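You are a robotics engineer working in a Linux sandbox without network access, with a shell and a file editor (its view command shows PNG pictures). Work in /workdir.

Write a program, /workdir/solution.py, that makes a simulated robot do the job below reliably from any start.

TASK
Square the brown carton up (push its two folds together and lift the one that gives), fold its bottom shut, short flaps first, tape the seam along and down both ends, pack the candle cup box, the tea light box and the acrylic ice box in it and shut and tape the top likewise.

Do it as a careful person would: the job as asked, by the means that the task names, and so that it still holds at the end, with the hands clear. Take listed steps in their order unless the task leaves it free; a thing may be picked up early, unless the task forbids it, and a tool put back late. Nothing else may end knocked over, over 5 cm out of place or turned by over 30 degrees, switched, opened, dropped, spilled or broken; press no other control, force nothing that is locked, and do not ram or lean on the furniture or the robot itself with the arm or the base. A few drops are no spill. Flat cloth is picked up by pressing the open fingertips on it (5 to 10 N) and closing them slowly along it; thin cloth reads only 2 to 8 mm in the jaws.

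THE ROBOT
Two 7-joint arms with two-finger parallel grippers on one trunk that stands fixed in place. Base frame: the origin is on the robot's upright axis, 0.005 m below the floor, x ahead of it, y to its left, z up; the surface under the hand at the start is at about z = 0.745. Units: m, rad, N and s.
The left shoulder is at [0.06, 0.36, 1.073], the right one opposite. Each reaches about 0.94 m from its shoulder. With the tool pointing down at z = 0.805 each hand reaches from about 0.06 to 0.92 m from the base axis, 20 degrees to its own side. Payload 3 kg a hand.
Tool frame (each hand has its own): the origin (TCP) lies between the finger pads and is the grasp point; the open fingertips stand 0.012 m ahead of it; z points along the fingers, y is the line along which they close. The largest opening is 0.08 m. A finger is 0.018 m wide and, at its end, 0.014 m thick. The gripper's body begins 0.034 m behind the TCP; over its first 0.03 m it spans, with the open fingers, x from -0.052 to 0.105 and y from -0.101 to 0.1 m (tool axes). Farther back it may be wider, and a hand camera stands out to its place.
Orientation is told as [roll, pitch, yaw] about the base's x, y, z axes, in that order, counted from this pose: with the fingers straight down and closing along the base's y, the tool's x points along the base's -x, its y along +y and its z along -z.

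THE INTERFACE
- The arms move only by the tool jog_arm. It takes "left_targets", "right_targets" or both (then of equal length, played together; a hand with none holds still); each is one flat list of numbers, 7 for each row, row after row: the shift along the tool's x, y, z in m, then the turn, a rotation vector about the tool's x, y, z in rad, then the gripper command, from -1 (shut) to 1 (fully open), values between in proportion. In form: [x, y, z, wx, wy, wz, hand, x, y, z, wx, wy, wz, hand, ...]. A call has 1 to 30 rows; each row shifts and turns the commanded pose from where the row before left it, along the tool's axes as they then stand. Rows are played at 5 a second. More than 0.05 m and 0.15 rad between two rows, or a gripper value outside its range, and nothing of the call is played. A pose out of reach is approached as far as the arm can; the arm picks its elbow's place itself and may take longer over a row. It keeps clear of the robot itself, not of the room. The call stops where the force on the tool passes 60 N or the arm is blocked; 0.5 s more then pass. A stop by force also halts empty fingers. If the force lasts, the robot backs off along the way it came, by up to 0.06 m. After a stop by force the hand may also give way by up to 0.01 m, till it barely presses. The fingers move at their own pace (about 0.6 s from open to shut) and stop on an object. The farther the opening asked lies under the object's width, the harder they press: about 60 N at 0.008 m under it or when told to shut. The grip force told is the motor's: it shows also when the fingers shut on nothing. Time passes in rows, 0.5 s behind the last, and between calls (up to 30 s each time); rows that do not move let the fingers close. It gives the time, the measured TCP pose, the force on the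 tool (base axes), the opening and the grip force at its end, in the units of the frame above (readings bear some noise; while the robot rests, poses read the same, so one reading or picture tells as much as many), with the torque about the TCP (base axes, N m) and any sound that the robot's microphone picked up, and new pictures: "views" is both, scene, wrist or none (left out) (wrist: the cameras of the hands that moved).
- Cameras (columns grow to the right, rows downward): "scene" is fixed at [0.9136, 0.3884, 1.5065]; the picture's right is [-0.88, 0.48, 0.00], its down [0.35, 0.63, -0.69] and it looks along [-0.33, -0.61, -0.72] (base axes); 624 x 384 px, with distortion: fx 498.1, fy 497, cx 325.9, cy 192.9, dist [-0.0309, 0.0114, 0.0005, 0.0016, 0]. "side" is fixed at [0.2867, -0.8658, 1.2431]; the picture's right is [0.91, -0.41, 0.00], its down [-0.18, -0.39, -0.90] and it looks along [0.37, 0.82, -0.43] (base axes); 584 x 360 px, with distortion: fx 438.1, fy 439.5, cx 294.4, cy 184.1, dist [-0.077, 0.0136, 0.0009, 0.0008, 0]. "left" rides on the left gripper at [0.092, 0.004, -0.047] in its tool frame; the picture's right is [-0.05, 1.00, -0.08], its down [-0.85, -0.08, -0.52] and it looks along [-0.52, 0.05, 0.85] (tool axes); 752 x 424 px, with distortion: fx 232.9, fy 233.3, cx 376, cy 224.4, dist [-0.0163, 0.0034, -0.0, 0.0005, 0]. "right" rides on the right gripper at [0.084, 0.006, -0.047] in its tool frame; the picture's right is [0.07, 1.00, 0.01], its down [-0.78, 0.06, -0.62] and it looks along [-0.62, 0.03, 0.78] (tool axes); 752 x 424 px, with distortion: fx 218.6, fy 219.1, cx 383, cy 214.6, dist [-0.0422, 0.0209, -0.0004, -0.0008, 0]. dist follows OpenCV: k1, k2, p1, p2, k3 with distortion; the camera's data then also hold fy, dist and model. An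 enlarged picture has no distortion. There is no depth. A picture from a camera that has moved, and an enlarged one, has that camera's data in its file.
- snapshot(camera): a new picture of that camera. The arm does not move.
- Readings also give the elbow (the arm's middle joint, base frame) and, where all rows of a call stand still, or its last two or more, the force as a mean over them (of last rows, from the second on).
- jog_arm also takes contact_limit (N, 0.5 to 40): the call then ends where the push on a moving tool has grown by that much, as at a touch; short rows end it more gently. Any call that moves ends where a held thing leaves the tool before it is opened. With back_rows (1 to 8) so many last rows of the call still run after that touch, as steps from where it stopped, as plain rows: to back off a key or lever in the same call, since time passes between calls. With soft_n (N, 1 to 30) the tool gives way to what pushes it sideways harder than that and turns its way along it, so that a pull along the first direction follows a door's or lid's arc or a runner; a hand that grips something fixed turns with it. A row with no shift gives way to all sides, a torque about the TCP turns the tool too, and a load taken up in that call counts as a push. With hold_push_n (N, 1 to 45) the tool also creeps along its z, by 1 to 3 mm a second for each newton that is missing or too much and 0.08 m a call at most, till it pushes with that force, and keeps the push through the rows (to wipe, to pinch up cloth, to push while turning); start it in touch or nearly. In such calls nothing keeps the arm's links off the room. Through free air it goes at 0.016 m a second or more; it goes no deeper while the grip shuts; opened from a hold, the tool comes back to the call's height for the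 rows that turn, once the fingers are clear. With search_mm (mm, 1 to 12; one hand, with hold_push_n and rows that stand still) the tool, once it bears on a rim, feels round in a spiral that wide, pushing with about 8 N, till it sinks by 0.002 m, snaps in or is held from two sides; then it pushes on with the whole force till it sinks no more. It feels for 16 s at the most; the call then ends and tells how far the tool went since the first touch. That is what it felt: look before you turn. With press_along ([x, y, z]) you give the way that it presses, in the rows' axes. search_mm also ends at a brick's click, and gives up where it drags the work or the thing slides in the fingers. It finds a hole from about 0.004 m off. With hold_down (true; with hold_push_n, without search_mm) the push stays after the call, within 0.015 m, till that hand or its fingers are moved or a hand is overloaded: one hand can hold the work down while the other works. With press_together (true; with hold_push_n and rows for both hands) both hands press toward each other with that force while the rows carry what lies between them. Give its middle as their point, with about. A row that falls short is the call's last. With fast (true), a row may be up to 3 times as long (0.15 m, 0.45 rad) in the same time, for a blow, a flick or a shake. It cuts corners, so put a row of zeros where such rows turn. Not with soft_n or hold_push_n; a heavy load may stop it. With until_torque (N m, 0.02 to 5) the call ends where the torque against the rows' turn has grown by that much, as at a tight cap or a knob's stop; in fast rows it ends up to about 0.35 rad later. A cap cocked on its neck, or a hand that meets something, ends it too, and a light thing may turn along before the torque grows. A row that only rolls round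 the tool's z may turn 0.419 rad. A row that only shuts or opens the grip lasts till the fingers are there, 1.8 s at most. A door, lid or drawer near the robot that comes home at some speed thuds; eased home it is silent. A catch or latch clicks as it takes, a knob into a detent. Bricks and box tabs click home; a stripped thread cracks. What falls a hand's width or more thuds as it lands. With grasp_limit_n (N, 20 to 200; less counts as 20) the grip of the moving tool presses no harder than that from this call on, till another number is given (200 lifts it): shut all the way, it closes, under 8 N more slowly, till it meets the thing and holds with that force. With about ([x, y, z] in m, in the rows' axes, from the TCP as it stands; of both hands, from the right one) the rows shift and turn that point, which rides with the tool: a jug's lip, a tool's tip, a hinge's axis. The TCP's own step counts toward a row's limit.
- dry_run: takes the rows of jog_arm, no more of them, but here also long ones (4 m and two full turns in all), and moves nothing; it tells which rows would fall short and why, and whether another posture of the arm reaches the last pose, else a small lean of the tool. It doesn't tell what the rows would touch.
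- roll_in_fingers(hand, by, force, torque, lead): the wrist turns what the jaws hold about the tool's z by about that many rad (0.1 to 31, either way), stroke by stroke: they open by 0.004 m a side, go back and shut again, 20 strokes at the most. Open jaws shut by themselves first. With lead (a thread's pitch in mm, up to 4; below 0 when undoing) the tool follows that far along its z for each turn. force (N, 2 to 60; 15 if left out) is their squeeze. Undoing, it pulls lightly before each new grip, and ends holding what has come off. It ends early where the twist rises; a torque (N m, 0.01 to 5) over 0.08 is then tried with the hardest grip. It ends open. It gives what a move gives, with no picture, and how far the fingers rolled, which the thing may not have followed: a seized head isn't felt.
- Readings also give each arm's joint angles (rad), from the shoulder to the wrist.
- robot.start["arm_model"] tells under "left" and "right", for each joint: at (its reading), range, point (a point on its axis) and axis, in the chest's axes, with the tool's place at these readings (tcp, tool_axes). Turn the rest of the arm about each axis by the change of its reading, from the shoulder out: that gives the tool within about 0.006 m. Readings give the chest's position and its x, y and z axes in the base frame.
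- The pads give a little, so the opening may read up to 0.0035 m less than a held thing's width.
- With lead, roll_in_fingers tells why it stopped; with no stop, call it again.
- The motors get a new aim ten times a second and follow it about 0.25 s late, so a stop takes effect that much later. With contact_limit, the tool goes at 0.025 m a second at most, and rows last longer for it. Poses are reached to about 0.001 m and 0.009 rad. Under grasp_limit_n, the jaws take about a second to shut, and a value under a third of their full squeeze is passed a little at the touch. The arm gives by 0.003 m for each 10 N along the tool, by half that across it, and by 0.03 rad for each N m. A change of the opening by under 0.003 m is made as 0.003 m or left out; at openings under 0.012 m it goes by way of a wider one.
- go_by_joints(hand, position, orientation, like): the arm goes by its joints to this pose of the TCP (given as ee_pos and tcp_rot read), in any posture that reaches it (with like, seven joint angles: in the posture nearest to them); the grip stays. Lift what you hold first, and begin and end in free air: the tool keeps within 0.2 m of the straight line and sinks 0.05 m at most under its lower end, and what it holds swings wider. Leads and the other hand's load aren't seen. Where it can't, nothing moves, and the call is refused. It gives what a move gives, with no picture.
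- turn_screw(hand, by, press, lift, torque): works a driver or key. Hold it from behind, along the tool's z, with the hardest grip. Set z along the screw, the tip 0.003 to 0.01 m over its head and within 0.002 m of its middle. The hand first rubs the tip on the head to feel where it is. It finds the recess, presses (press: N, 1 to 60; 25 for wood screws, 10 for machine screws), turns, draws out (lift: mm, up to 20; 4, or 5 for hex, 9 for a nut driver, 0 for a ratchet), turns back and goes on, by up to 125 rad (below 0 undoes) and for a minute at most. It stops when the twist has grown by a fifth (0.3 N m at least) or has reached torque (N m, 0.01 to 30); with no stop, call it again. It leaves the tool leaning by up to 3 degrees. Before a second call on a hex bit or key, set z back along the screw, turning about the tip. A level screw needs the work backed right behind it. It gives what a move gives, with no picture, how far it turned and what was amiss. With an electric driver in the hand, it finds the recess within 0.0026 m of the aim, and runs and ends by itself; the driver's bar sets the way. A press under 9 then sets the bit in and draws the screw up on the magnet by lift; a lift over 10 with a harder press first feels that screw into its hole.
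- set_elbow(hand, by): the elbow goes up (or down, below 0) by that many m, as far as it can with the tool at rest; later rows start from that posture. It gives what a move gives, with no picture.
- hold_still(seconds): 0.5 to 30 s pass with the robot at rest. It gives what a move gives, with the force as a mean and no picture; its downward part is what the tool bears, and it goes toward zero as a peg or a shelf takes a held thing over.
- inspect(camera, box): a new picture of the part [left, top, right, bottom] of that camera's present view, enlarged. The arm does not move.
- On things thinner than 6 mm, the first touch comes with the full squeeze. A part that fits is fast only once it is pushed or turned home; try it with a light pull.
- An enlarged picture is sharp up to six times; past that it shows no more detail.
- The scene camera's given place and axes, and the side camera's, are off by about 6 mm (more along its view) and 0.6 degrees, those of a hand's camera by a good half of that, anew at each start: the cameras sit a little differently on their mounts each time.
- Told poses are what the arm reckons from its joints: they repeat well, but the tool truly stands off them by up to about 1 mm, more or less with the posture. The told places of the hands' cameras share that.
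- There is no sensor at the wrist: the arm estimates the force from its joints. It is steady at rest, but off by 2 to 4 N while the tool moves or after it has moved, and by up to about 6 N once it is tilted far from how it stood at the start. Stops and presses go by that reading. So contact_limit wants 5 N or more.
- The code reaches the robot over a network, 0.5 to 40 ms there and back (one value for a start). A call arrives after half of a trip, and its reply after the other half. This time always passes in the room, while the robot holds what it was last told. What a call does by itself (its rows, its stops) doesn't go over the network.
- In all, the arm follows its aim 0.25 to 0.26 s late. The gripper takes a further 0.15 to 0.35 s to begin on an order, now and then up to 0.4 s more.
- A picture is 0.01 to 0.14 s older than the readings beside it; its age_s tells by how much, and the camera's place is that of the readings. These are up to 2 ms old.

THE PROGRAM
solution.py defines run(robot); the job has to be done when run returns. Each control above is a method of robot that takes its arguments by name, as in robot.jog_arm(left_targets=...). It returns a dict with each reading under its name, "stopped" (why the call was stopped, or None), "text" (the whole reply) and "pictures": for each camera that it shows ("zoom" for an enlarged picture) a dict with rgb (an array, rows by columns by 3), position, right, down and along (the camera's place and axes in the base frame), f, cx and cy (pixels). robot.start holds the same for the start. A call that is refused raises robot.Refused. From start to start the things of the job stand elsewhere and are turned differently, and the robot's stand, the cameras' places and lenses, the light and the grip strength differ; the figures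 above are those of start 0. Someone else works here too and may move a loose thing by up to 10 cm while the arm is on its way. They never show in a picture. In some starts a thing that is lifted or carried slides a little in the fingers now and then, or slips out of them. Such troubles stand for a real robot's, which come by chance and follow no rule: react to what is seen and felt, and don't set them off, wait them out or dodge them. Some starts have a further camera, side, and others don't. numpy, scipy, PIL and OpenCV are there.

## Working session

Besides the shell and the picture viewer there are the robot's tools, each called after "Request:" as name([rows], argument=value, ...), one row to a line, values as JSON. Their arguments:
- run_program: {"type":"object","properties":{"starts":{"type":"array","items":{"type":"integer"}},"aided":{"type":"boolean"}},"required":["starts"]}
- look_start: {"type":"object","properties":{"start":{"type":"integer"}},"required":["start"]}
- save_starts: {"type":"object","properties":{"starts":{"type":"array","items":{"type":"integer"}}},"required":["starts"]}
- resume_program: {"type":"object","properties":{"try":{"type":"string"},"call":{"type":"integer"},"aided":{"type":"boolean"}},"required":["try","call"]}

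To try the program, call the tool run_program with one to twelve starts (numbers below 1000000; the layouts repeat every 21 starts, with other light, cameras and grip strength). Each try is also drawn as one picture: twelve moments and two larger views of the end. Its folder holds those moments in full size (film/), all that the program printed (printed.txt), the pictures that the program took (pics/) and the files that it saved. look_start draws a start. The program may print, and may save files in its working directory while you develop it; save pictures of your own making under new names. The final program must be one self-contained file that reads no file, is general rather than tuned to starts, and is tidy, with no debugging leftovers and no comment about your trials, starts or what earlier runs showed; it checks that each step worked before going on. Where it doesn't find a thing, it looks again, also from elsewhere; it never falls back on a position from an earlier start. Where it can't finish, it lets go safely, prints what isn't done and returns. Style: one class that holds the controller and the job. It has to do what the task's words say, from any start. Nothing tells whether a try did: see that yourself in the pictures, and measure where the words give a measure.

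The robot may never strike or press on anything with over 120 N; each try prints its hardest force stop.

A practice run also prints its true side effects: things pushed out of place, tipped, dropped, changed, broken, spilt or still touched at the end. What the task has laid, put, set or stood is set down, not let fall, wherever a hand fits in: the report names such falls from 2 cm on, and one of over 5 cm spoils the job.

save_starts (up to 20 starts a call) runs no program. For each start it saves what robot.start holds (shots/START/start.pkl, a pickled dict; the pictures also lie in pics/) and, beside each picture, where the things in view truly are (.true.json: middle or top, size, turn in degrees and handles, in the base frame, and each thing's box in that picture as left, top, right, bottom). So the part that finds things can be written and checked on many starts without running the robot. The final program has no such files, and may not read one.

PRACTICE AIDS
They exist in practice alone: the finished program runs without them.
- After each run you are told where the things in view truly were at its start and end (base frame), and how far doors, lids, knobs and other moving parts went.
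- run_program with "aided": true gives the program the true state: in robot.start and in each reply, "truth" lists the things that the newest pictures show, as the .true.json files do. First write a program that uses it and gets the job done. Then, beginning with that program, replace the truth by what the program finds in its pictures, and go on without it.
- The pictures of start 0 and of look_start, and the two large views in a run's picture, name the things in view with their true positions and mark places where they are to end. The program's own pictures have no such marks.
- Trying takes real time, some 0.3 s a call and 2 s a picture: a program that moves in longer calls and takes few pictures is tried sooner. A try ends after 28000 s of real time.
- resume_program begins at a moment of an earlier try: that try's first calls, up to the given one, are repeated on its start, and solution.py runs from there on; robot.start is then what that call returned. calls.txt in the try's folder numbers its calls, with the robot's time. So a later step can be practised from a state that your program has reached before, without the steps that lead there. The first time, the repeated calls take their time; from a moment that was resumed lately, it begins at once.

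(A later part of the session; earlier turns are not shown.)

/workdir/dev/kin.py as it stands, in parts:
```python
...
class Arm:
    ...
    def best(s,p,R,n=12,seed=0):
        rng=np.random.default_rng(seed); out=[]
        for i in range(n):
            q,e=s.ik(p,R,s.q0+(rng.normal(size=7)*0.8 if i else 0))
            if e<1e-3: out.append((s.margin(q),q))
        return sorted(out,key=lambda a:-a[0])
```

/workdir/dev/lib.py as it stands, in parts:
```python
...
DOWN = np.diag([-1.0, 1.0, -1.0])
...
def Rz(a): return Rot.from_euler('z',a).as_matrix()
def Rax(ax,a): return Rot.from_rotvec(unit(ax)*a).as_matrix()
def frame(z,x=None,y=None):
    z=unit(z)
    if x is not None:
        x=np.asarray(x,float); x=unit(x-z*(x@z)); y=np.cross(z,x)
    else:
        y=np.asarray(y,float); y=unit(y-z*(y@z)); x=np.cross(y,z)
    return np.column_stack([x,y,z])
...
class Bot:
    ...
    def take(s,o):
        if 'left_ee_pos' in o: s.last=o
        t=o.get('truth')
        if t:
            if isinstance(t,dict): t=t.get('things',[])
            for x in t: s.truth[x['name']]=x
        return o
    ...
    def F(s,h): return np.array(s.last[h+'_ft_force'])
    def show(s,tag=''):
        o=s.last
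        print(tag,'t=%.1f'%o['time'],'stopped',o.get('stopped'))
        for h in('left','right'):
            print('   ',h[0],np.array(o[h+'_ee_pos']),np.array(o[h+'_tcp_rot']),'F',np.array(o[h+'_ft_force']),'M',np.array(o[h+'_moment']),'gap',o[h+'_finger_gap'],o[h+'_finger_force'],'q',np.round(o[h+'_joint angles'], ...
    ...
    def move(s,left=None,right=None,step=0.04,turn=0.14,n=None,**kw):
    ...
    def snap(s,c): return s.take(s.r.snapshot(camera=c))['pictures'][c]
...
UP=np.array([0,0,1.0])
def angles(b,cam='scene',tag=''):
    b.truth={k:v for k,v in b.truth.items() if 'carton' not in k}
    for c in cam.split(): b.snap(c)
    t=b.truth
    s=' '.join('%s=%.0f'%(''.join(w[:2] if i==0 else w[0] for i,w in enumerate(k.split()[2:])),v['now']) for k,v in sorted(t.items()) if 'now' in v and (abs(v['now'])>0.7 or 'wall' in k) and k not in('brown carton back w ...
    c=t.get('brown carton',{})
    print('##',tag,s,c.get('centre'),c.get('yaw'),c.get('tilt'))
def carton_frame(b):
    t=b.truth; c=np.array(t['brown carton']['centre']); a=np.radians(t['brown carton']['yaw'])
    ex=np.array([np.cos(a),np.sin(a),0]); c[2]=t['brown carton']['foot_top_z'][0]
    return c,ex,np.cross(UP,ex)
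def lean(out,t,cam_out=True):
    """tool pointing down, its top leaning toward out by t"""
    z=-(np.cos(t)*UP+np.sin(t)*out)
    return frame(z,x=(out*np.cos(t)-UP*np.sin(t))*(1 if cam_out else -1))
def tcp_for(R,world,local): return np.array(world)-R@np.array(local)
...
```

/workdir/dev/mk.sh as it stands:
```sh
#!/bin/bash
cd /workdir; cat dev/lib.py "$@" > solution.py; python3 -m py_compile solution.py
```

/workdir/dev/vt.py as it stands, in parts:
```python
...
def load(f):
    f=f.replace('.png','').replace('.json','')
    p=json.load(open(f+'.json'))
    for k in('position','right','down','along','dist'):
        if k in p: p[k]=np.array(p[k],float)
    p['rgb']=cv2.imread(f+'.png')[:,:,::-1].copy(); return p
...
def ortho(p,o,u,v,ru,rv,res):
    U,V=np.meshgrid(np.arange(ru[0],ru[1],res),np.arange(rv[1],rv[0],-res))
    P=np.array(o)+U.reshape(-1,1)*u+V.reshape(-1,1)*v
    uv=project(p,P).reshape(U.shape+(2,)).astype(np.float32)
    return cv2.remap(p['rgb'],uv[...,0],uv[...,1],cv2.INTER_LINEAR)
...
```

View /workdir/tmp/a.png

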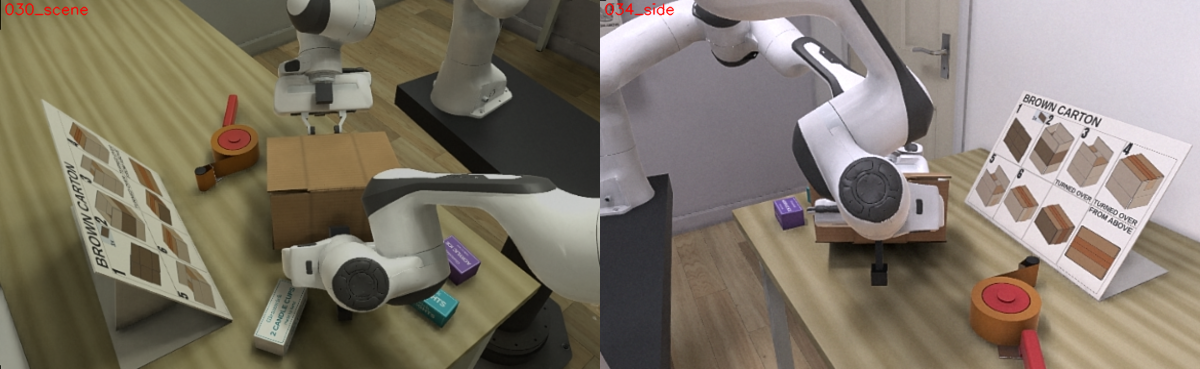

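Request:
resume_program(try="018_start0", call=28, aided=true)

```text
start 0: the program ran to its end; ended at 113 s after 13 calls; force stops 0; side effects: none; picture: runs/019_start0/film.png
truly, at the start (base frame, m): brown carton middle [0.578, -0.151, 0.747], turned -114.0 degrees; candle cup box middle [0.765, 0.006, 0.766], turned -137.0 degrees; brown carton inside top [0.537, -0.133, 0.816], turned -114.0 degrees; tea light box middle [0.529, 0.085, 0.764], turned 107.0 degrees; acrylic ice box middle [0.431, 0.057, 0.765], turned -87.0 degrees; brown carton back top flap middle [0.601, -0.309, 0.755], turned to 0.0 degrees (shut 90.0, open 0.0); brown carton right top flap middle [0.587, -0.333, 0.749], turned to -0.0 degrees (shut 90.0, open 0.0); brown carton back wall middle [0.523, -0.275, 0.755], turned to 178.0 degrees (shut 90.0, open 0.0); brown carton right wall middle [0.512, -0.3, 0.749], turned to 2.0 degrees (shut 90.0, open 0.0); red tape gun middle [0.661, -0.464, 0.774], turned 61.0 degrees; brown carton front top flap middle [0.655, -0.185, 0.747], turned to 0.0 degrees (shut 90.0, open 0.0); brown carton left top flap middle [0.663, -0.158, 0.753], turned to 0.0 degrees (shut 90.0, open 0.0); brown carton back bottom flap middle [0.445, -0.241, 0.755], turned to 0.0 degrees (shut 90.0, open 0.0); brown carton left wall middle [0.589, -0.126, 0.753], turned to 2.0 degrees (shut 90.0, open 0.0); brown carton right bottom flap middle [0.438, -0.267, 0.749], turned to -0.0 degrees (shut 90.0, open 0.0); brown carton front bottom flap middle [0.5, -0.117, 0.747], turned to 0.0 degrees (shut 90.0, open 0.0)
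truly, at the end (base frame, m): brown carton middle [0.575, -0.151, 0.747], turned -116.0 degrees; candle cup box middle [0.765, 0.006, 0.766], turned -137.0 degrees; brown carton inside top [0.535, -0.131, 0.816], turned -116.0 degrees; tea light box middle [0.529, 0.085, 0.764], turned 107.0 degrees; acrylic ice box middle [0.431, 0.057, 0.765], turned -87.0 degrees; brown carton left wall middle [0.597, -0.106, 0.799], turned to 46.7 degrees (shut 90.0, open 0.0); brown carton left bottom flap middle [0.524, -0.07, 0.799], turned to 0.0 degrees (shut 90.0, open 0.0); brown carton left top flap middle [0.67, -0.141, 0.799], turned to 0.1 degrees (shut 90.0, open 0.0); brown carton front bottom flap middle [0.498, -0.113, 0.747], turned to 0.0 degrees (shut 90.0, open 0.0); brown carton front top flap middle [0.652, -0.188, 0.747], turned to 0.0 degrees (shut 90.0, open 0.0); brown carton right wall middle [0.513, -0.279, 0.797], turned to 46.7 degrees (shut 90.0, open 0.0); brown carton back wall middle [0.535, -0.234, 0.849], turned to 133.3 degrees (shut 90.0, open 0.0); brown carton right top flap middle [0.586, -0.314, 0.796], turned to -0.0 degrees (shut 90.0, open 0.0); brown carton right bottom flap middle [0.44, -0.243, 0.796], turned to -0.0 degrees (shut 90.0, open 0.0); brown carton back bottom flap middle [0.458, -0.197, 0.849], turned to 0.0 degrees (shut 90.0, open 0.0); brown carton back top flap middle [0.611, -0.271, 0.849], turned to 0.0 degrees (shut 90.0, open 0.0)
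truly, parts that move: brown carton back top flap turns from 90 (shut) to 0 (open) degrees: 0 at the start, 0 to 0 on the way, 0 at the end; brown carton right top flap turns from 90 (shut) to 0 (open) degrees: -0 at the start, -0 to -0 on the way, -0 at the end; brown carton back wall turns from 90 (shut) to 0 (open) degrees: 178 at the start, 85.6 to 178 on the way, 133.3 at the end; brown carton right wall turns from 90 (shut) to 0 (open) degrees: 2 at the start, 2 to 94.4 on the way, 46.7 at the end; brown carton front top flap turns from 90 (shut) to 0 (open) degrees: 0 at the start, 0 to 0 on the way, 0 at the end; brown carton left top flap turns from 90 (shut) to 0 (open) degrees: 0 at the start, 0 to 0.1 on the way, 0.1 at the end; brown carton back bottom flap turns from 90 (shut) to 0 (open) degrees: 0 at the start, 0 to 0 on the way, 0 at the end; brown carton left wall turns from 90 (shut) to 0 (open) degrees: 2 at the start, 2 to 94.4 on the way, 46.7 at the end
##  lew=94 [0.577, -0.153, 0.765] -114.0 11
 t=26.6 stopped None
    l [ 0.6219 -0.0545  0.786 ] [ 0.    -0.785 -1.986] F [ 1.7  3.5 -0.1] M [ 0.21 -0.16 -0.08] gap 0.04 0.8 q [-0.18  1.15  0.83  1.59  0.06  0.68 -1.74]
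    r [ 0.5275 -0.2676  0.8856] [ 0.   -0.88  1.15] F [ 0.3 -3.2 15.1] M [ 0.18  0.3  -0.04] gap 0.04 0.1 q [-0.37  0.14  0.4   2.53  1.55  0.72 -2.5 ]
## L -4.3 0.2 R 2.7 15.1 lew=94 [0.577, -0.152, 0.765] -114.0 11
## L -4.3 0.1 R 2.6 15.1 lew=94 [0.577, -0.152, 0.765] -114.0 11
## L -4.4 0.1 R 2.7 14.8 lew=94 [0.577, -0.152, 0.765] -114.0 11
##  lew=47 [0.575, -0.151, 0.747] -116.0 0
##  lew=47 [0.575, -0.151, 0.747] -116.0 0
##  lew=47 [0.575, -0.151, 0.747] -116.0 0
```

```bash
cd /workdir && cat > dev/e5.py <<'EOF'
def run(robot):
    b=Bot(robot); r=np.radians
    ex=Rz(np.radians(-114))@[1,0,0]
    b.move(left=(b.cmd['left'][0]-ex*0.05+UP*0.03,),right=(b.cmd['right'][0]+ex*0.05+UP*0.06,),step=0.01); angles(b)
    b.move(right=(b.cmd['right'][0]+ex*0.15+UP*0.02,)); angles(b)
    c,ex,ey=carton_frame(b); c[2]=0.745
    th=r(b.truth['brown carton left wall']['now'])
    # press the back wall down step by step and see what stays
    R=lean(ex,r(10))
    top=c+ex*0.14+UP*(0.007+0.135*np.sin(th)+0.012)
    b.move(left=(b.cmd['left'][0]+UP*0.15-ex*0.05,),right=(b.cmd['right'][0]+UP*0.02,R,-1)); b.move(right=(top+UP*0.02,))
    for d in(0.01,0.02,0.04,0.06):
        b.move(right=(top-UP*d,),step=0.01); b.move(right=(None,),n=3); angles(b,tag='down %.3f Fz %.1f'%(d,b.F('right')[2]))
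        b.move(right=(top+UP*0.01,),step=0.01); b.move(right=(None,),n=3); angles(b,tag='  up Fz %.1f'%b.F('right')[2])
EOF
dev/mk.sh dev/e5.py
```

```text
(no output)
```

Request:
resume_program(try="018_start0", call=28, aided=true)

```text
start 0: the program ran to its end; ended at 55 s after 30 calls; force stops 0; side effects: none; picture: runs/020_start0/film.png
truly, at the start (base frame, m): brown carton middle [0.578, -0.151, 0.747], turned -114.0 degrees; candle cup box middle [0.765, 0.006, 0.766], turned -137.0 degrees; brown carton inside top [0.537, -0.133, 0.816], turned -114.0 degrees; tea light box middle [0.529, 0.085, 0.764], turned 107.0 degrees; acrylic ice box middle [0.431, 0.057, 0.765], turned -87.0 degrees; brown carton back top flap middle [0.601, -0.309, 0.755], turned to 0.0 degrees (shut 90.0, open 0.0); brown carton right top flap middle [0.587, -0.333, 0.749], turned to -0.0 degrees (shut 90.0, open 0.0); brown carton back wall middle [0.523, -0.275, 0.755], turned to 178.0 degrees (shut 90.0, open 0.0); brown carton right wall middle [0.512, -0.3, 0.749], turned to 2.0 degrees (shut 90.0, open 0.0); red tape gun middle [0.661, -0.464, 0.774], turned 61.0 degrees; brown carton front top flap middle [0.655, -0.185, 0.747], turned to 0.0 degrees (shut 90.0, open 0.0); brown carton left top flap middle [0.663, -0.158, 0.753], turned to 0.0 degrees (shut 90.0, open 0.0); brown carton back bottom flap middle [0.445, -0.241, 0.755], turned to 0.0 degrees (shut 90.0, open 0.0); brown carton left wall middle [0.589, -0.126, 0.753], turned to 2.0 degrees (shut 90.0, open 0.0); brown carton right bottom flap middle [0.438, -0.267, 0.749], turned to -0.0 degrees (shut 90.0, open 0.0); brown carton front bottom flap middle [0.5, -0.117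, 0.747], turned to 0.0 degrees (shut 90.0, open 0.0)
truly, at the end (base frame, m): brown carton middle [0.591, -0.109, 0.747], turned -114.0 degrees; candle cup box middle [0.765, 0.006, 0.766], turned -137.0 degrees; brown carton inside top [0.55, -0.091, 0.816], turned -114.0 degrees; tea light box middle [0.529, 0.085, 0.764], turned 107.0 degrees; acrylic ice box middle [0.431, 0.057, 0.765], turned -87.0 degrees; brown carton back wall middle [0.541, -0.221, 0.806], turned to 155.6 degrees (shut 90.0, open 0.0); brown carton right wall middle [0.527, -0.253, 0.775], turned to 24.4 degrees (shut 90.0, open 0.0); brown carton back top flap middle [0.619, -0.256, 0.806], turned to 0.1 degrees (shut 90.0, open 0.0); brown carton back bottom flap middle [0.463, -0.187, 0.806], turned to 0.0 degrees (shut 90.0, open 0.0); brown carton right top flap middle [0.602, -0.285, 0.775], turned to 0.0 degrees (shut 90.0, open 0.0); brown carton right bottom flap middle [0.453, -0.22, 0.775], turned to 0.0 degrees (shut 90.0, open 0.0); brown carton left wall middle [0.604, -0.077, 0.778], turned to 24.4 degrees (shut 90.0, open 0.0); brown carton front bottom flap middle [0.513, -0.075, 0.747], turned to 0.2 degrees (shut 90.0, open 0.0); brown carton front top flap middle [0.668, -0.143, 0.747], turned to 0.0 degrees (shut 90.0, open 0.0); red tape gun middle [0.661, -0.464, 0.774], turned 61.0 degrees; brown carton left top flap middle [0.679, -0.11, 0.778], turned to 0.1 degrees (shut 90.0, open 0.0)
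truly, parts that move: brown carton back top flap turns from 90 (shut) to 0 (open) degrees: 0 at the start, 0 to 0.1 on the way, 0.1 at the end; brown carton right top flap turns from 90 (shut) to 0 (open) degrees: -0 at the start, -0.1 to -0 on the way, 0 at the end; brown carton back wall turns from 90 (shut) to 0 (open) degrees: 178 at the start, 85.6 to 178 on the way, 155.6 at the end; brown carton right wall turns from 90 (shut) to 0 (open) degrees: 2 at the start, 2 to 94.4 on the way, 24.4 at the end; brown carton front top flap turns from 90 (shut) to 0 (open) degrees: 0 at the start, 0 to 0 on the way, 0 at the end; brown carton left top flap turns from 90 (shut) to 0 (open) degrees: 0 at the start, 0 to 0.1 on the way, 0.1 at the end; brown carton back bottom flap turns from 90 (shut) to 0 (open) degrees: 0 at the start, 0 to 0 on the way, 0 at the end; brown carton left wall turns from 90 (shut) to 0 (open) degrees: 2 at the start, 2 to 94.4 on the way, 24.4 at the end
##  lew=38 [0.573, -0.153, 0.747] -114.0 0
##  lew=38 [0.573, -0.153, 0.747] -114.0 0
## down 0.010 Fz 2.1 lew=30 [0.577, -0.143, 0.747] -114.0 0
##   up Fz 1.0 lew=30 [0.577, -0.143, 0.747] -114.0 0
## down 0.020 Fz 1.3 lew=25 [0.578, -0.138, 0.747] -114.0 0
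##   up Fz 0.4 lew=26 [0.578, -0.138, 0.747] -114.0 0
## down 0.040 Fz 1.0 lew=22 [0.582, -0.128, 0.762] -114.0 9
##   up Fz -0.6 lew=26 [0.583, -0.127, 0.747] -114.0 0
## down 0.060 Fz 1.6 lew=20 [0.588, -0.115, 0.779] -114.0 20
##   up Fz 0.7 lew=24 [0.591, -0.109, 0.747] -114.0 0
```

```bash
cd /workdir && cat > dev/e5.py <<'EOF'
A_,B_=0.19,0.135
def run(robot):
    b=Bot(robot)
    tip=np.array([-0.009,0,0.0095]); r=np.radians
    angles(b)
    c,ex,ey=carton_frame(b); c[2]=0.745
    def edge(l): return 0.0155*np.sin(r(l))+0.0025*np.cos(r(l))+0.0004
    A=c-ex*0.095+UP*0.0035; H=c+ex*0.095+UP*0.0035
    def go(th,rad,ll,lr,step=0.008):
        t=r(th); RR=lean(ex,r(lr))
        w=ex*np.cos(t)+UP*np.sin(t)
        l=None
        if ll:
            hl=edge(ll); RL=lean(-ex,r(ll))
            pl=A+UP*(hl-0.0035)+ex*((hl-0.0035)/np.tan(t)-0.0035/np.sin(t))
            l=(tcp_for(RL,pl,tip),RL,0.0)
        pr=H+w*(B_-rad)+UP*0.003-ex*0.002
        b.move(left=l,right=(tcp_for(RR,pr,tip),RR,0.0),step=step,turn=0.05)
        b.move(right=(None,),n=3)
        FL,FR=b.F('left'),b.F('right')
        angles(b,tag='%d L %.1f %.1f R %.1f %.1f'%(th,FL@ex,FL[2],FR@ex,FR[2]))
    go(60,0,25,30); go(72,0,31,30); go(83,0.001,31,30)
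    b.move(left=(b.cmd['left'][0]-ex*0.03+UP*0.02,)); angles(b); b.move(left=(b.cmd['left'][0]-ex*0.1+UP*0.2,lean(-ex,0)))
    for th in(92,104,116,128,140,150): go(th,0.001,0,25)
    b.take(robot.hold_still(seconds=2))
    for th in(140,128,116,104,92): go(th,-0.012,0,25)
    b.move(right=(b.cmd['right'][0]+UP*0.04,),step=0.01); angles(b)
EOF
dev/mk.sh dev/e5.py
```

```text
(no output)
```

Request:
resume_program(try="018_start0", call=19, aided=true)

```text
start 0: the program ran to its end; ended at 59 s after 49 calls; force stops 0; side effects: none; picture: runs/021_start0/film.png
truly, at the start (base frame, m): brown carton middle [0.578, -0.151, 0.747], turned -114.0 degrees; candle cup box middle [0.765, 0.006, 0.766], turned -137.0 degrees; brown carton inside top [0.537, -0.133, 0.816], turned -114.0 degrees; tea light box middle [0.529, 0.085, 0.764], turned 107.0 degrees; acrylic ice box middle [0.431, 0.057, 0.765], turned -87.0 degrees; brown carton back top flap middle [0.601, -0.309, 0.755], turned to 0.0 degrees (shut 90.0, open 0.0); brown carton right top flap middle [0.587, -0.333, 0.749], turned to -0.0 degrees (shut 90.0, open 0.0); brown carton back wall middle [0.523, -0.275, 0.755], turned to 178.0 degrees (shut 90.0, open 0.0); brown carton right wall middle [0.512, -0.3, 0.749], turned to 2.0 degrees (shut 90.0, open 0.0); red tape gun middle [0.661, -0.464, 0.774], turned 61.0 degrees; brown carton front top flap middle [0.655, -0.185, 0.747], turned to 0.0 degrees (shut 90.0, open 0.0); brown carton left top flap middle [0.663, -0.158, 0.753], turned to 0.0 degrees (shut 90.0, open 0.0); brown carton back bottom flap middle [0.445, -0.241, 0.755], turned to 0.0 degrees (shut 90.0, open 0.0); brown carton left wall middle [0.589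, -0.126, 0.753], turned to 2.0 degrees (shut 90.0, open 0.0); brown carton right bottom flap middle [0.438, -0.267, 0.749], turned to -0.0 degrees (shut 90.0, open 0.0); brown carton front bottom flap middle [0.5, -0.117, 0.747], turned to 0.0 degrees (shut 90.0, open 0.0)
truly, at the end (base frame, m): brown carton middle [0.609, -0.086, 0.747], turned -116.0 degrees; candle cup box middle [0.767, 0.01, 0.766], turned -136.0 degrees; brown carton inside top [0.569, -0.067, 0.816], turned -116.0 degrees; tea light box middle [0.54, 0.108, 0.764], turned 121.0 degrees; acrylic ice box middle [0.431, 0.057, 0.765], turned -87.0 degrees; brown carton back wall middle [0.554, -0.197, 0.805], turned to 156.1 degrees (shut 90.0, open 0.0); brown carton back top flap middle [0.63, -0.235, 0.805], turned to 0.0 degrees (shut 90.0, open 0.0); brown carton right wall middle [0.539, -0.228, 0.774], turned to 23.9 degrees (shut 90.0, open 0.0); brown carton back bottom flap middle [0.478, -0.159, 0.805], turned to 0.0 degrees (shut 90.0, open 0.0); brown carton right top flap middle [0.612, -0.264, 0.774], turned to -0.0 degrees (shut 90.0, open 0.0); brown carton right bottom flap middle [0.466, -0.192, 0.774], turned to -0.0 degrees (shut 90.0, open 0.0); brown carton left wall middle [0.624, -0.056, 0.778], turned to 23.9 degrees (shut 90.0, open 0.0); brown carton left bottom flap middle [0.551, -0.02, 0.778], turned to 0.1 degrees (shut 90.0, open 0.0); brown carton left top flap middle [0.696, -0.092, 0.778], turned to 0.1 degrees (shut 90.0, open 0.0); brown carton front top flap middle [0.685, -0.124, 0.747], turned to 0.0 degrees (shut 90.0, open 0.0); brown carton front bottom flap middle [0.532, -0.049, 0.747], turned to 0.0 degrees (shut 90.0, open 0.0)
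truly, parts that move: brown carton back top flap turns from 90 (shut) to 0 (open) degrees: 0 at the start, 0 to 0 on the way, 0 at the end; brown carton right top flap turns from 90 (shut) to 0 (open) degrees: -0 at the start, -0 to -0 on the way, -0 at the end; brown carton back wall turns from 90 (shut) to 0 (open) degrees: 178 at the start, 92.8 to 178 on the way, 156.1 at the end; brown carton right wall turns from 90 (shut) to 0 (open) degrees: 2 at the start, 2 to 87.3 on the way, 23.9 at the end; brown carton front top flap turns from 90 (shut) to 0 (open) degrees: 0 at the start, 0 to 0 on the way, 0 at the end; brown carton left top flap turns from 90 (shut) to 0 (open) degrees: 0 at the start, 0 to 0.1 on the way, 0.1 at the end; brown carton back bottom flap turns from 90 (shut) to 0 (open) degrees: 0 at the start, 0 to 0 on the way, 0 at the end; brown carton left wall turns from 90 (shut) to 0 (open) degrees: 2 at the start, 2 to 87.3 on the way, 23.9 at the end
##  lew=45 [0.578, -0.15, 0.747] -114.0 0
## 60 L -8.2 1.4 R 6.5 8.6 lew=63 [0.577, -0.149, 0.749] -114.0 2
## 72 L -7.2 0.2 R 4.3 8.6 lew=76 [0.577, -0.15, 0.75] -114.0 2
## 83 L -6.5 2.8 R 7.4 11.6 lew=87 [0.577, -0.151, 0.751] -113.0 2
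##  lew=70 [0.59, -0.12, 0.749] -114.0 1
## 92 L -0.3 0.4 R -1.5 2.1 lew=37 [0.597, -0.105, 0.747] -112.0 0
## 104 L -0.2 0.4 R -0.9 1.9 lew=37 [0.597, -0.105, 0.747] -112.0 0
## 116 L 0.2 0.7 R -0.3 2.0 lew=37 [0.597, -0.105, 0.747] -112.0 0
## 128 L 0.0 0.5 R 0.0 2.0 lew=37 [0.597, -0.105, 0.747] -112.0 0
## 140 L 0.1 0.5 R -0.2 1.3 lew=33 [0.6, -0.1, 0.747] -113.0 0
## 150 L -0.3 0.5 R 0.0 0.6 lew=24 [0.609, -0.086, 0.747] -116.0 0
## 140 L -0.4 0.5 R -0.3 0.1 lew=24 [0.609, -0.086, 0.747] -116.0 0
## 128 L -0.3 0.5 R -1.8 0.4 lew=24 [0.609, -0.086, 0.747] -116.0 0
## 116 L -0.1 0.4 R -0.5 2.0 lew=24 [0.609, -0.086, 0.747] -116.0 0
## 104 L -0.2 0.6 R -1.0 1.9 lew=24 [0.609, -0.086, 0.747] -116.0 0
## 92 L -0.2 0.6 R -1.5 1.5 lew=24 [0.609, -0.086, 0.747] -116.0 0
##  lew=24 [0.609, -0.086, 0.747] -116.0 0
```

```bash
cd /workdir && head -8 runs/020_start0/calls.txt && python3 - <<'EOF'
import sys,pickle; sys.path.insert(0,'dev')
from lib import *; from kin import *
s=pickle.load(open('shots/0/start.pkl','rb'))
L=Arm(s,'left'); R_=Arm(s,'right')
r=np.radians
c=np.array([0.573,-0.153,0.745]); ex=Rz(r(-114))@[1,0,0]; ey=np.cross(UP,ex); th=r(38)
w=ex*np.cos(th)+UP*np.sin(th); n=-ex*np.sin(th)+UP*np.cos(th)
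for bend in(30,45,60):
  for sg in(1,-1):
    be=r(bend); z=ey*np.cos(be)-n*np.sin(be)
    p=c-ex*0.095+w*0.1-ey*0.046-z*0.052
    Rr=frame(z,x=w*sg); print(bend,sg,p,z,[(round(m,2),np.round(q,2)) for m,q in L.best(p,Rr)[:1]], L.ik(p,Rr,L.q0))
EOF
```

```text
1 3.5 s jog_arm
2 4.6 s jog_arm
3 5.5 s jog_arm
4 6.7 s jog_arm
5 6.7 s snapshot
6 8.0 s jog_arm
7 9.1 s jog_arm
8 9.1 s snapshot
30 1 [ 0.5029 -0.0866  0.8271] [ 0.6659 -0.6335 -0.394 ] [] (array([ 0.7921,  0.5408,  0.0014,  2.1661,  2.8623,  0.7317, -0.8577]), np.float64(0.12087257225941128))
30 -1 [ 0.5029 -0.0866  0.8271] [ 0.6659 -0.6335 -0.394 ] [] (array([-0.2372,  0.9345,  0.9519,  2.1731, -2.8623,  0.7713,  1.4877]), np.float64(0.0781093493563442))
45 1 [ 0.5132 -0.0839  0.8355] [ 0.4689 -0.6853 -0.5572] [(np.float64(0.22), array([-1.31, -0.98,  2.1 ,  2.15,  2.64,  0.79,  0.37]))] (array([ 0.8876,  0.5402, -0.1151,  2.0474,  2.7167,  0.4596, -0.4026]), np.float64(1.0983068173612341e-08))
45 -1 [ 0.5132 -0.0839  0.8355] [ 0.4689 -0.6853 -0.5572] [(np.float64(0.23), array([ 1.52,  0.7 , -0.73,  2.1 ,  2.63,  0.62, -3.11]))] (array([ 0.3398,  0.7913,  0.3674,  2.2571, -0.2059, -0.576 , -1.0106]), np.float64(0.1088325109986905))
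60 1 [ 0.5251 -0.0836  0.8421] [ 0.2399 -0.6905 -0.6824] [(np.float64(0.85), array([0.64, 0.55, 0.15, 1.99, 2.01, 0.32, 0.15]))] (array([0.3791, 0.6004, 0.4301, 1.9576, 2.012 , 0.1969, 0.0348]), np.float64(3.35830687745936e-08))
60 -1 [ 0.5251 -0.0836  0.8421] [ 0.2399 -0.6905 -0.6824] [(np.float64(0.67), array([ 0.68,  0.55,  0.1 ,  1.99,  2.01,  0.33, -2.97]))] (array([-0.0799,  0.8502,  0.7525,  2.2125, -0.2558, -0.3335, -1.2258]), np.float64(2.3170958021980877e-07))
```

```bash
cd /workdir && cat dev/vt.py | head -70; cat mont.py; cat shots/3/pics/000_scene.true.json | head -c 900
```

```text
import json,cv2,numpy as np
np.set_printoptions(precision=4,suppress=True,linewidth=200)
def load(f):
    f=f.replace('.png','').replace('.json','')
    p=json.load(open(f+'.json'))
    for k in('position','right','down','along','dist'):
        if k in p: p[k]=np.array(p[k],float)
    p['rgb']=cv2.imread(f+'.png')[:,:,::-1].copy(); return p
def rays(p,uv):
    uv=np.atleast_2d(np.array(uv,float))
    K=np.array([[p['f'],0,p['cx']],[0,p.get('fy',p['f']),p['cy']],[0,0,1]])
    xy=cv2.undistortPoints(uv[:,None],K,p.get('dist',np.zeros(5)))[:,0]
    d=p['along']+xy[:,:1]*p['right']+xy[:,1:]*p['down']; return d/np.linalg.norm(d,axis=1)[:,None]
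def onz(p,uv,z):
    d=rays(p,uv); return p['position']+d*((z-p['position'][2])/d[:,2])[:,None]
def tri(obs):
    A=np.zeros((3,3)); b=np.zeros(3)
    for p,uv in obs:
        d=rays(p,uv)[0]; M=np.eye(3)-np.outer(d,d); A+=M; b+=M@p['position']
    return np.linalg.solve(A,b)
def project(pic,P):
    P=np.atleast_2d(np.asarray(P,float))-pic['position']
    z=P@pic['along']; x=P@pic['right']/z; y=P@pic['down']/z
    d=pic.get('dist')
    if d is not None:
        r2=x*x+y*y; k=1+d[0]*r2+d[1]*r2*r2
        x,y=x*k+2*d[2]*x*y+d[3]*(r2+2*x*x), y*k+d[2]*(r2+2*y*y)+2*d[3]*x*y
    return np.stack([pic['cx']+pic['f']*x,pic['cy']+pic.get('fy',pic['f'])*y],-1)
def ortho(p,o,u,v,ru,rv,res):
    U,V=np.meshgrid(np.arange(ru[0],ru[1],res),np.arange(rv[1],rv[0],-res))
    P=np.array(o)+U.reshape(-1,1)*u+V.reshape(-1,1)*v
    uv=project(p,P).reshape(U.shape+(2,)).astype(np.float32)
    return cv2.remap(p['rgb'],uv[...,0],uv[...,1],cv2.INTER_LINEAR)
def grid(im,ru,rv,res,step=0.02):
    im=im.copy()
    for a in np.arange(np.ceil(ru[0]/step)*step,ru[1],step):
        x=int(round((a-ru[0])/res)); im[:,min(x,im.shape[1]-1)]=im[:,min(x,im.shape[1]-1)]//2+np.array([0,60,120],np.uint8); cv2.putText(im,'%d'%round(a*1000),(x+2,12),0,0.4,(0,0,255),1)
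    for a in np.arange(np.ceil(rv[0]/step)*step,rv[1],step):
        y=int(round((rv[1]-a)/res)); y=min(y,im.shape[0]-1); im[y]=im[y]//2+np.array([0,60,120],np.uint8); cv2.putText(im,'%d'%round(a*1000),(2,y-2),0,0.4,(0,0,255),1)
    return im
import sys,cv2,numpy as np,os
# usage: mont.py cols width files...
cols=int(sys.argv[1]); W=int(sys.argv[2]); fs=sys.argv[3:]
ims=[cv2.imread(f) for f in fs]
ims=[cv2.resize(i,(W,int(i.shape[0]*W/i.shape[1])),interpolation=cv2.INTER_AREA if i.shape[1]>W else cv2.INTER_CUBIC) for i in ims]
for i,f in zip(ims,fs): cv2.putText(i,os.path.basename(f)[:-4],(4,14),0,0.5,(0,0,255),1,cv2.LINE_AA)
rows=[]
for k in range(0,len(ims),cols):
    r=ims[k:k+cols]; H=max(i.shape[0] for i in r)
    r=[np.pad(i,((0,H-i.shape[0]),(0,0),(0,0))) for i in r]
    r=np.hstack(r); rows.append(np.pad(r,((0,0),(0,W*cols-r.shape[1]),(0,0))))
cv2.imwrite('/workdir/tmp/a.png',np.vstack(rows))
{"time_s": 0.0, "things": [{"name": "brown carton", "centre": [0.666, -0.001, 0.737], "size": [0.19, 0.101, 0.004], "yaw": -74.0, "tilt": 0, "foot_top_z": [0.735, 0.739]}, {"name": "candle cup box", "centre": [0.448, 0.035, 0.756], "size": [0.115, 0.052, 0.042], "yaw": -32.0, "tilt": 0, "foot_top_z": [0.735, 0.777], "box": [285, 138, 324, 185]}, {"name": "brown carton inside", "top": [0.623, -0.014, 0.806], "size": [0.178, 0.123], "yaw": -74.0}, {"name": "tea light box", "centre": [0.461, 0.11, 0.754], "size": [0.12, 0.042, 0.038], "yaw": -38.0, "tilt": 0, "foot_top_z": [0.735, 0.773], "box": [318, 138, 355, 184]}, {"name": "acrylic ice box", "centre": [0.575, 0.15, 0.755], "size": [0.075, 0.05, 0.04], "yaw": -140.0, "tilt": 0, "foot_top_z": [0.735, 0.775], "box": [346, 171, 386, 210]}, {"name": "brown carton back bottom flap", "centre": [0.622, -0.155, 0.746], "handles": [[0.606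, -0.191
```

```bash
cd /workdir && cat > dev/lay.py <<'EOF'
import sys,json,glob; sys.path.insert(0,'dev')
from vt import *
res=0.0042; ru=(-0.85,0.6); rv=(0.15,1.3)
def px(P): return tuple(int(round(a)) for a in((-P[1]-(-0.6))/res,(rv[1]-P[0])/res))
ims=[]
for k in range(21):
    T={}
    for f in glob.glob('shots/%d/pics/*.true.json'%k):
        for t in json.load(open(f))['things']: T[t['name']]=t
    z=T['brown carton']['foot_top_z'][0]
    p=load('shots/%d/pics/000_scene'%k)
    im=ortho(p,[0,0,z],np.array([0,-1,0.]),np.array([1,0,0.]),(-0.6,0.85),rv,res)[:,:,::-1].copy()
    for n,t in T.items():
        if 'size' in t and 'centre' in t and 'flap' not in n and 'wall' not in n:
            a=np.radians(t['yaw']); u=np.array([np.cos(a),np.sin(a)]); v=np.array([-u[1],u[0]]); c=np.array(t['centre'][:2]); L,W=t['size'][:2]
            if n=='brown carton': c=c+u*0.0675; L,W=0.325,0.236; cv2.line(im,px(c),px(c-v*0.118),(0,0,255),2)
            cv2.polylines(im,[np.array([px(c+u*L/2*i+v*W/2*j) for i,j in((1,1),(1,-1),(-1,-1),(-1,1))])],True,(255,255,0),1)
    for s in(0.36,-0.36): cv2.circle(im,px((0.06,s)),int(0.8/res),(0,255,0),1)
    cv2.drawMarker(im,px((0.55,0)),(255,0,255),0,8)
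    cv2.putText(im,str(k),(4,16),0,0.6,(0,0,255),2); ims.append(im)
a,b=int(sys.argv[1]),int(sys.argv[2]); ims=ims[a:b]
while len(ims)%4: ims.append(ims[0]*0)
cv2.imwrite('tmp/a.png',np.vstack([np.hstack(ims[i:i+4]) for i in range(0,len(ims),4)]))
EOF
python3 dev/lay.py 0 12; cp tmp/a.png tmp/b.png; python3 dev/lay.py 12 21
```

```text
Traceback (most recent call last):
  File "/workdir/dev/lay.py", line 10, in <module>
    z=T['brown carton']['foot_top_z'][0]
      ~^^^^^^^^^^^^^^^^
KeyError: 'brown carton'
Traceback (most recent call last):
  File "/workdir/dev/lay.py", line 10, in <module>
    z=T['brown carton']['foot_top_z'][0]
      ~^^^^^^^^^^^^^^^^
KeyError: 'brown carton'
```

View /workdir/tmp/b.png

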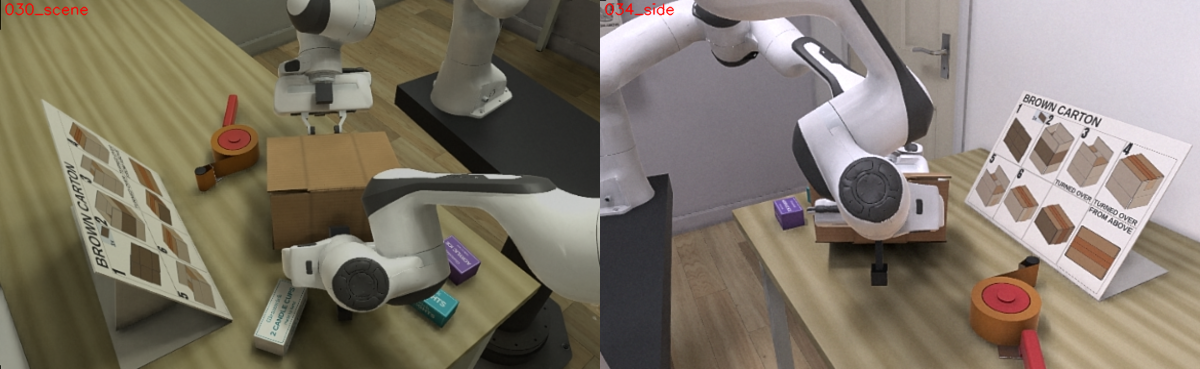

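View /workdir/tmp/a.png

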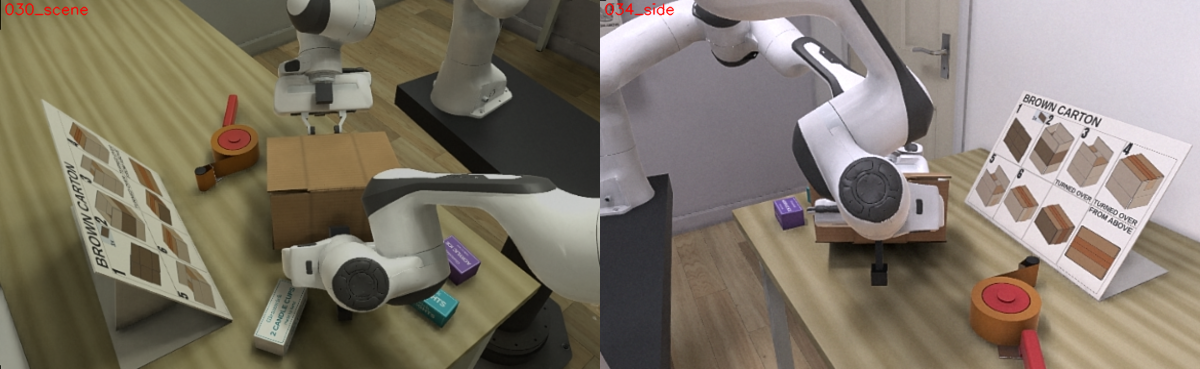

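```bash
cd /workdir && python3 - <<'EOF'
import json,glob
for k in range(21):
    T={}
    for f in glob.glob('shots/%d/pics/*.true.json'%k):
        for t in json.load(open(f))['things']: T[t['name']]=t
    miss=[n for n in('brown carton','red tape gun','candle cup box','tea light box','acrylic ice box') if n not in T]
    if miss: print(k,miss,[n for n in T if 'flap' not in n and 'wall' not in n])
EOF
```

```text
1 ['red tape gun'] ['brown carton', 'candle cup box', 'brown carton inside', 'tea light box', 'acrylic ice box']
2 ['red tape gun'] ['brown carton', 'candle cup box', 'brown carton inside', 'tea light box', 'acrylic ice box']
4 ['red tape gun'] ['brown carton', 'candle cup box', 'brown carton inside', 'tea light box', 'acrylic ice box']
5 ['red tape gun'] ['brown carton', 'candle cup box', 'brown carton inside', 'tea light box', 'acrylic ice box']
6 ['red tape gun'] ['brown carton', 'candle cup box', 'brown carton inside', 'tea light box', 'acrylic ice box', 'leaflet']
7 ['red tape gun'] ['brown carton', 'candle cup box', 'brown carton inside', 'tea light box', 'acrylic ice box']
8 ['red tape gun'] ['brown carton', 'candle cup box', 'brown carton inside', 'tea light box', 'acrylic ice box', 'leaflet']
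9 ['red tape gun'] ['brown carton', 'candle cup box', 'brown carton inside', 'tea light box', 'acrylic ice box', 'leaflet']
10 ['red tape gun'] ['brown carton', 'candle cup box', 'brown carton inside', 'tea light box', 'acrylic ice box', 'leaflet']
11 ['red tape gun'] ['brown carton', 'candle cup box', 'brown carton inside', 'tea light box', 'acrylic ice box']
12 ['red tape gun'] ['brown carton', 'candle cup box', 'brown carton inside', 'tea light box', 'acrylic ice box']
15 ['red tape gun'] ['brown carton', 'candle cup box', 'brown carton inside', 'tea light box', 'acrylic ice box']
17 ['brown carton'] ['candle cup box', 'brown carton inside', 'tea light box', 'acrylic ice box', 'red tape gun', 'leaflet']
20 ['red tape gun'] ['brown carton', 'candle cup box', 'brown carton inside', 'tea light box', 'acrylic ice box', 'leaflet']
```

```bash
cd /workdir && python3 - <<'EOF'
s=open('dev/lay.py').read()
s=s.replace("    z=T['brown carton']['foot_top_z'][0]\n","    z=T['candle cup box']['foot_top_z'][0]\n")
open('dev/lay.py','w').write(s)
EOF
python3 dev/lay.py 0 12; cp tmp/a.png tmp/b.png; python3 dev/lay.py 12 21
```

```text
(no output)
```

View /workdir/tmp/b.png

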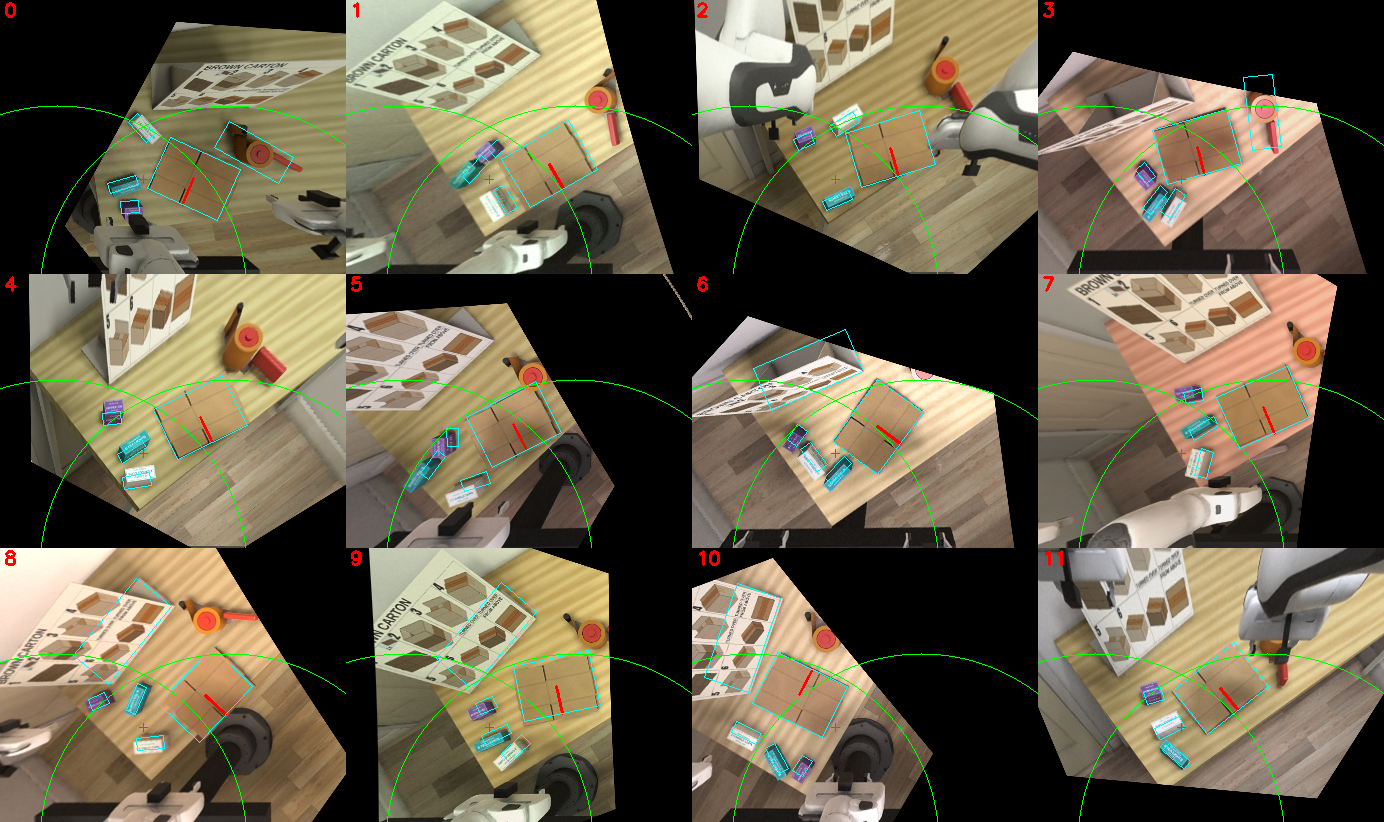

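View /workdir/tmp/a.png

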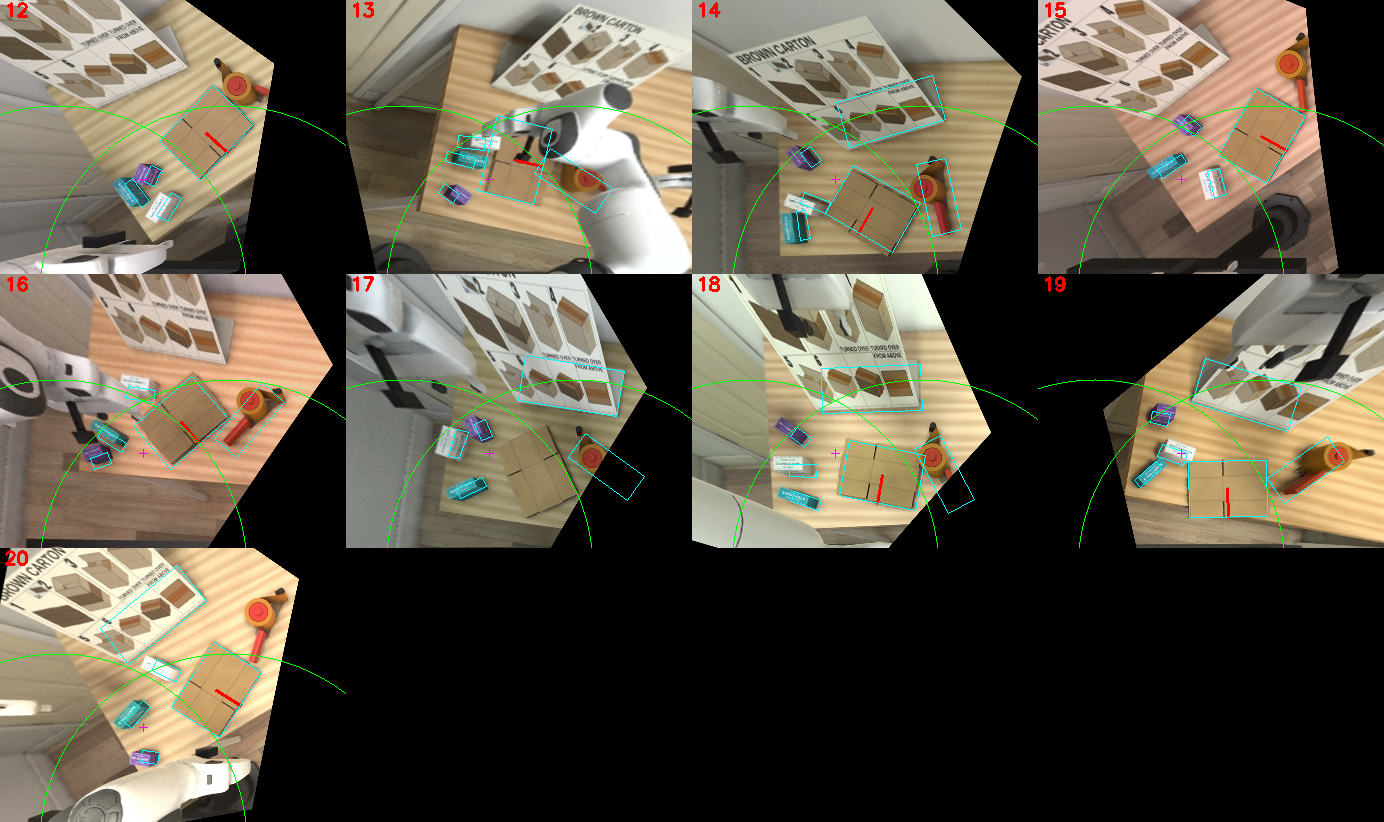

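```bash
cd /workdir && cat >> dev/lib.py <<'EOF'
r_=np.radians
A_,B_=0.19,0.135
def model(th,fl):
    """centres in carton frame (s along front wall, t to the top, n inward); fl: flap angles"""
    w=np.array([np.cos(th),0,np.sin(th)]); S=np.array([1.,0,0]); T=np.array([0,1.,0]); N=np.array([0,0,1.]); m=np.array([np.sin(th),0,-np.cos(th)])
    o=N*0.00175; W={'front':(o,N,0.0503),'back':(o+w*B_,-N,0.0503),'left':(o-S*A_/2+w*B_/2,m,0.046),'right':(o+S*A_/2+w*B_/2,-m,0.046)}
    out={}
    for k,(c,i,h) in W.items():
        out['brown carton' if k=='front' else 'brown carton %s wall'%k]=c-i*0.00175
        for e,sg in(('top',1),('bottom',-1)):
            n='brown carton %s %s flap'%(k,e); a=r_(fl.get(n,0))
            out[n]=c+T*sg*(h+0.0342*np.cos(a))+i*(0.0342*np.sin(a)-0.00175)
    return out
def true_pose(b,cams='scene side left right'):
    b.truth={k:v for k,v in b.truth.items() if 'carton' not in k}
    for c in cams.split():
        try: b.snap(c)
        except Exception: pass
    t=b.truth; fl={k:v['now'] for k,v in t.items() if 'flap' in k}
    th=[t[k]['now'] for k in('brown carton left wall','brown carton right wall') if k in t]+[180-t[k]['now'] for k in('brown carton back wall',) if k in t]
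    th=r_(th[0]); M=model(th,fl); K=[k for k in M if k in t]
    X=np.array([M[k] for k in K]); Y=np.array([t[k]['centre'] for k in K])
    R=Rot.align_vectors(Y-Y.mean(0),X-X.mean(0))[0].as_matrix(); o=Y.mean(0)-R@X.mean(0)
    mid=o+R@(np.array([np.cos(th),0,np.sin(th)])*B_/2+[0,0,0.00175])
    print('   th %.1f'%np.degrees(th),' '.join('%s%s=%.0f'%(k.split()[2][0],k.split()[3][0],v) for k,v in sorted(fl.items(),key=lambda a:a[0].split()[3]+a[0]) if abs(v)>0.7),'mid',np.round(mid,3),'yaw %.0f'%np.degrees(np.arctan2(R[1,0],R[0,0])),'T',np.round(R[:,1],2),'err %.3f'%np.abs(X@R.T+o-Y).max())
    return mid,R,th,fl
EOF
cat > dev/e6.py <<'EOF'
def run(robot):
    b=Bot(robot)
    b.move(left=([0.45,0.3,1.05],DOWN,1.0),right=(b.cmd['right'][0]+UP*0.1,Rz(r_(66))@DOWN,1.0))
    mid,C,th,fl=true_pose(b,'scene side'); S,T,N=C.T
    w=S*np.cos(th)+N*np.sin(th)
    hinge=mid+w*B_/2-T*0.0503
    be=r_(45); z=T*np.cos(be)-N*np.sin(be); R=frame(z,x=S); p=hinge-z*0.056
    b.move(right=(p-z*0.06+UP*0.05,R,1.0)); b.move(right=(p-T*0.04-UP*0.012,)); b.move(right=(p-UP*0.012,),step=0.02); b.move(right=(p,),step=0.02)
    b.move(right=(None,None,-1.0),n=2); b.show('pinched'); true_pose(b,'scene side')
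    R2=Rax(S,r_(-60))@R
    b.move(right=(np.array([p[0],p[1],0.745+0.25]),R2),step=0.02); b.show('up'); true_pose(b,'scene side')
    b.move(right=(np.array([p[0],p[1],0.745+0.225]),Rax(S,r_(-50))@R),step=0.01); b.show('down'); true_pose(b,'scene side')
    b.move(right=(None,None,-0.3),n=2); b.move(right=(b.cmd['right'][0]+UP*0.06,),step=0.02); true_pose(b,'scene side')
EOF
dev/mk.sh dev/e6.py; sed -n 29,34p runs/020_start0/calls.txt
```

```text
29 28.7 s jog_arm
30 28.7 s snapshot
31 30.0 s jog_arm
32 30.0 s snapshot
33 31.7 s jog_arm
34 33.4 s jog_arm
```

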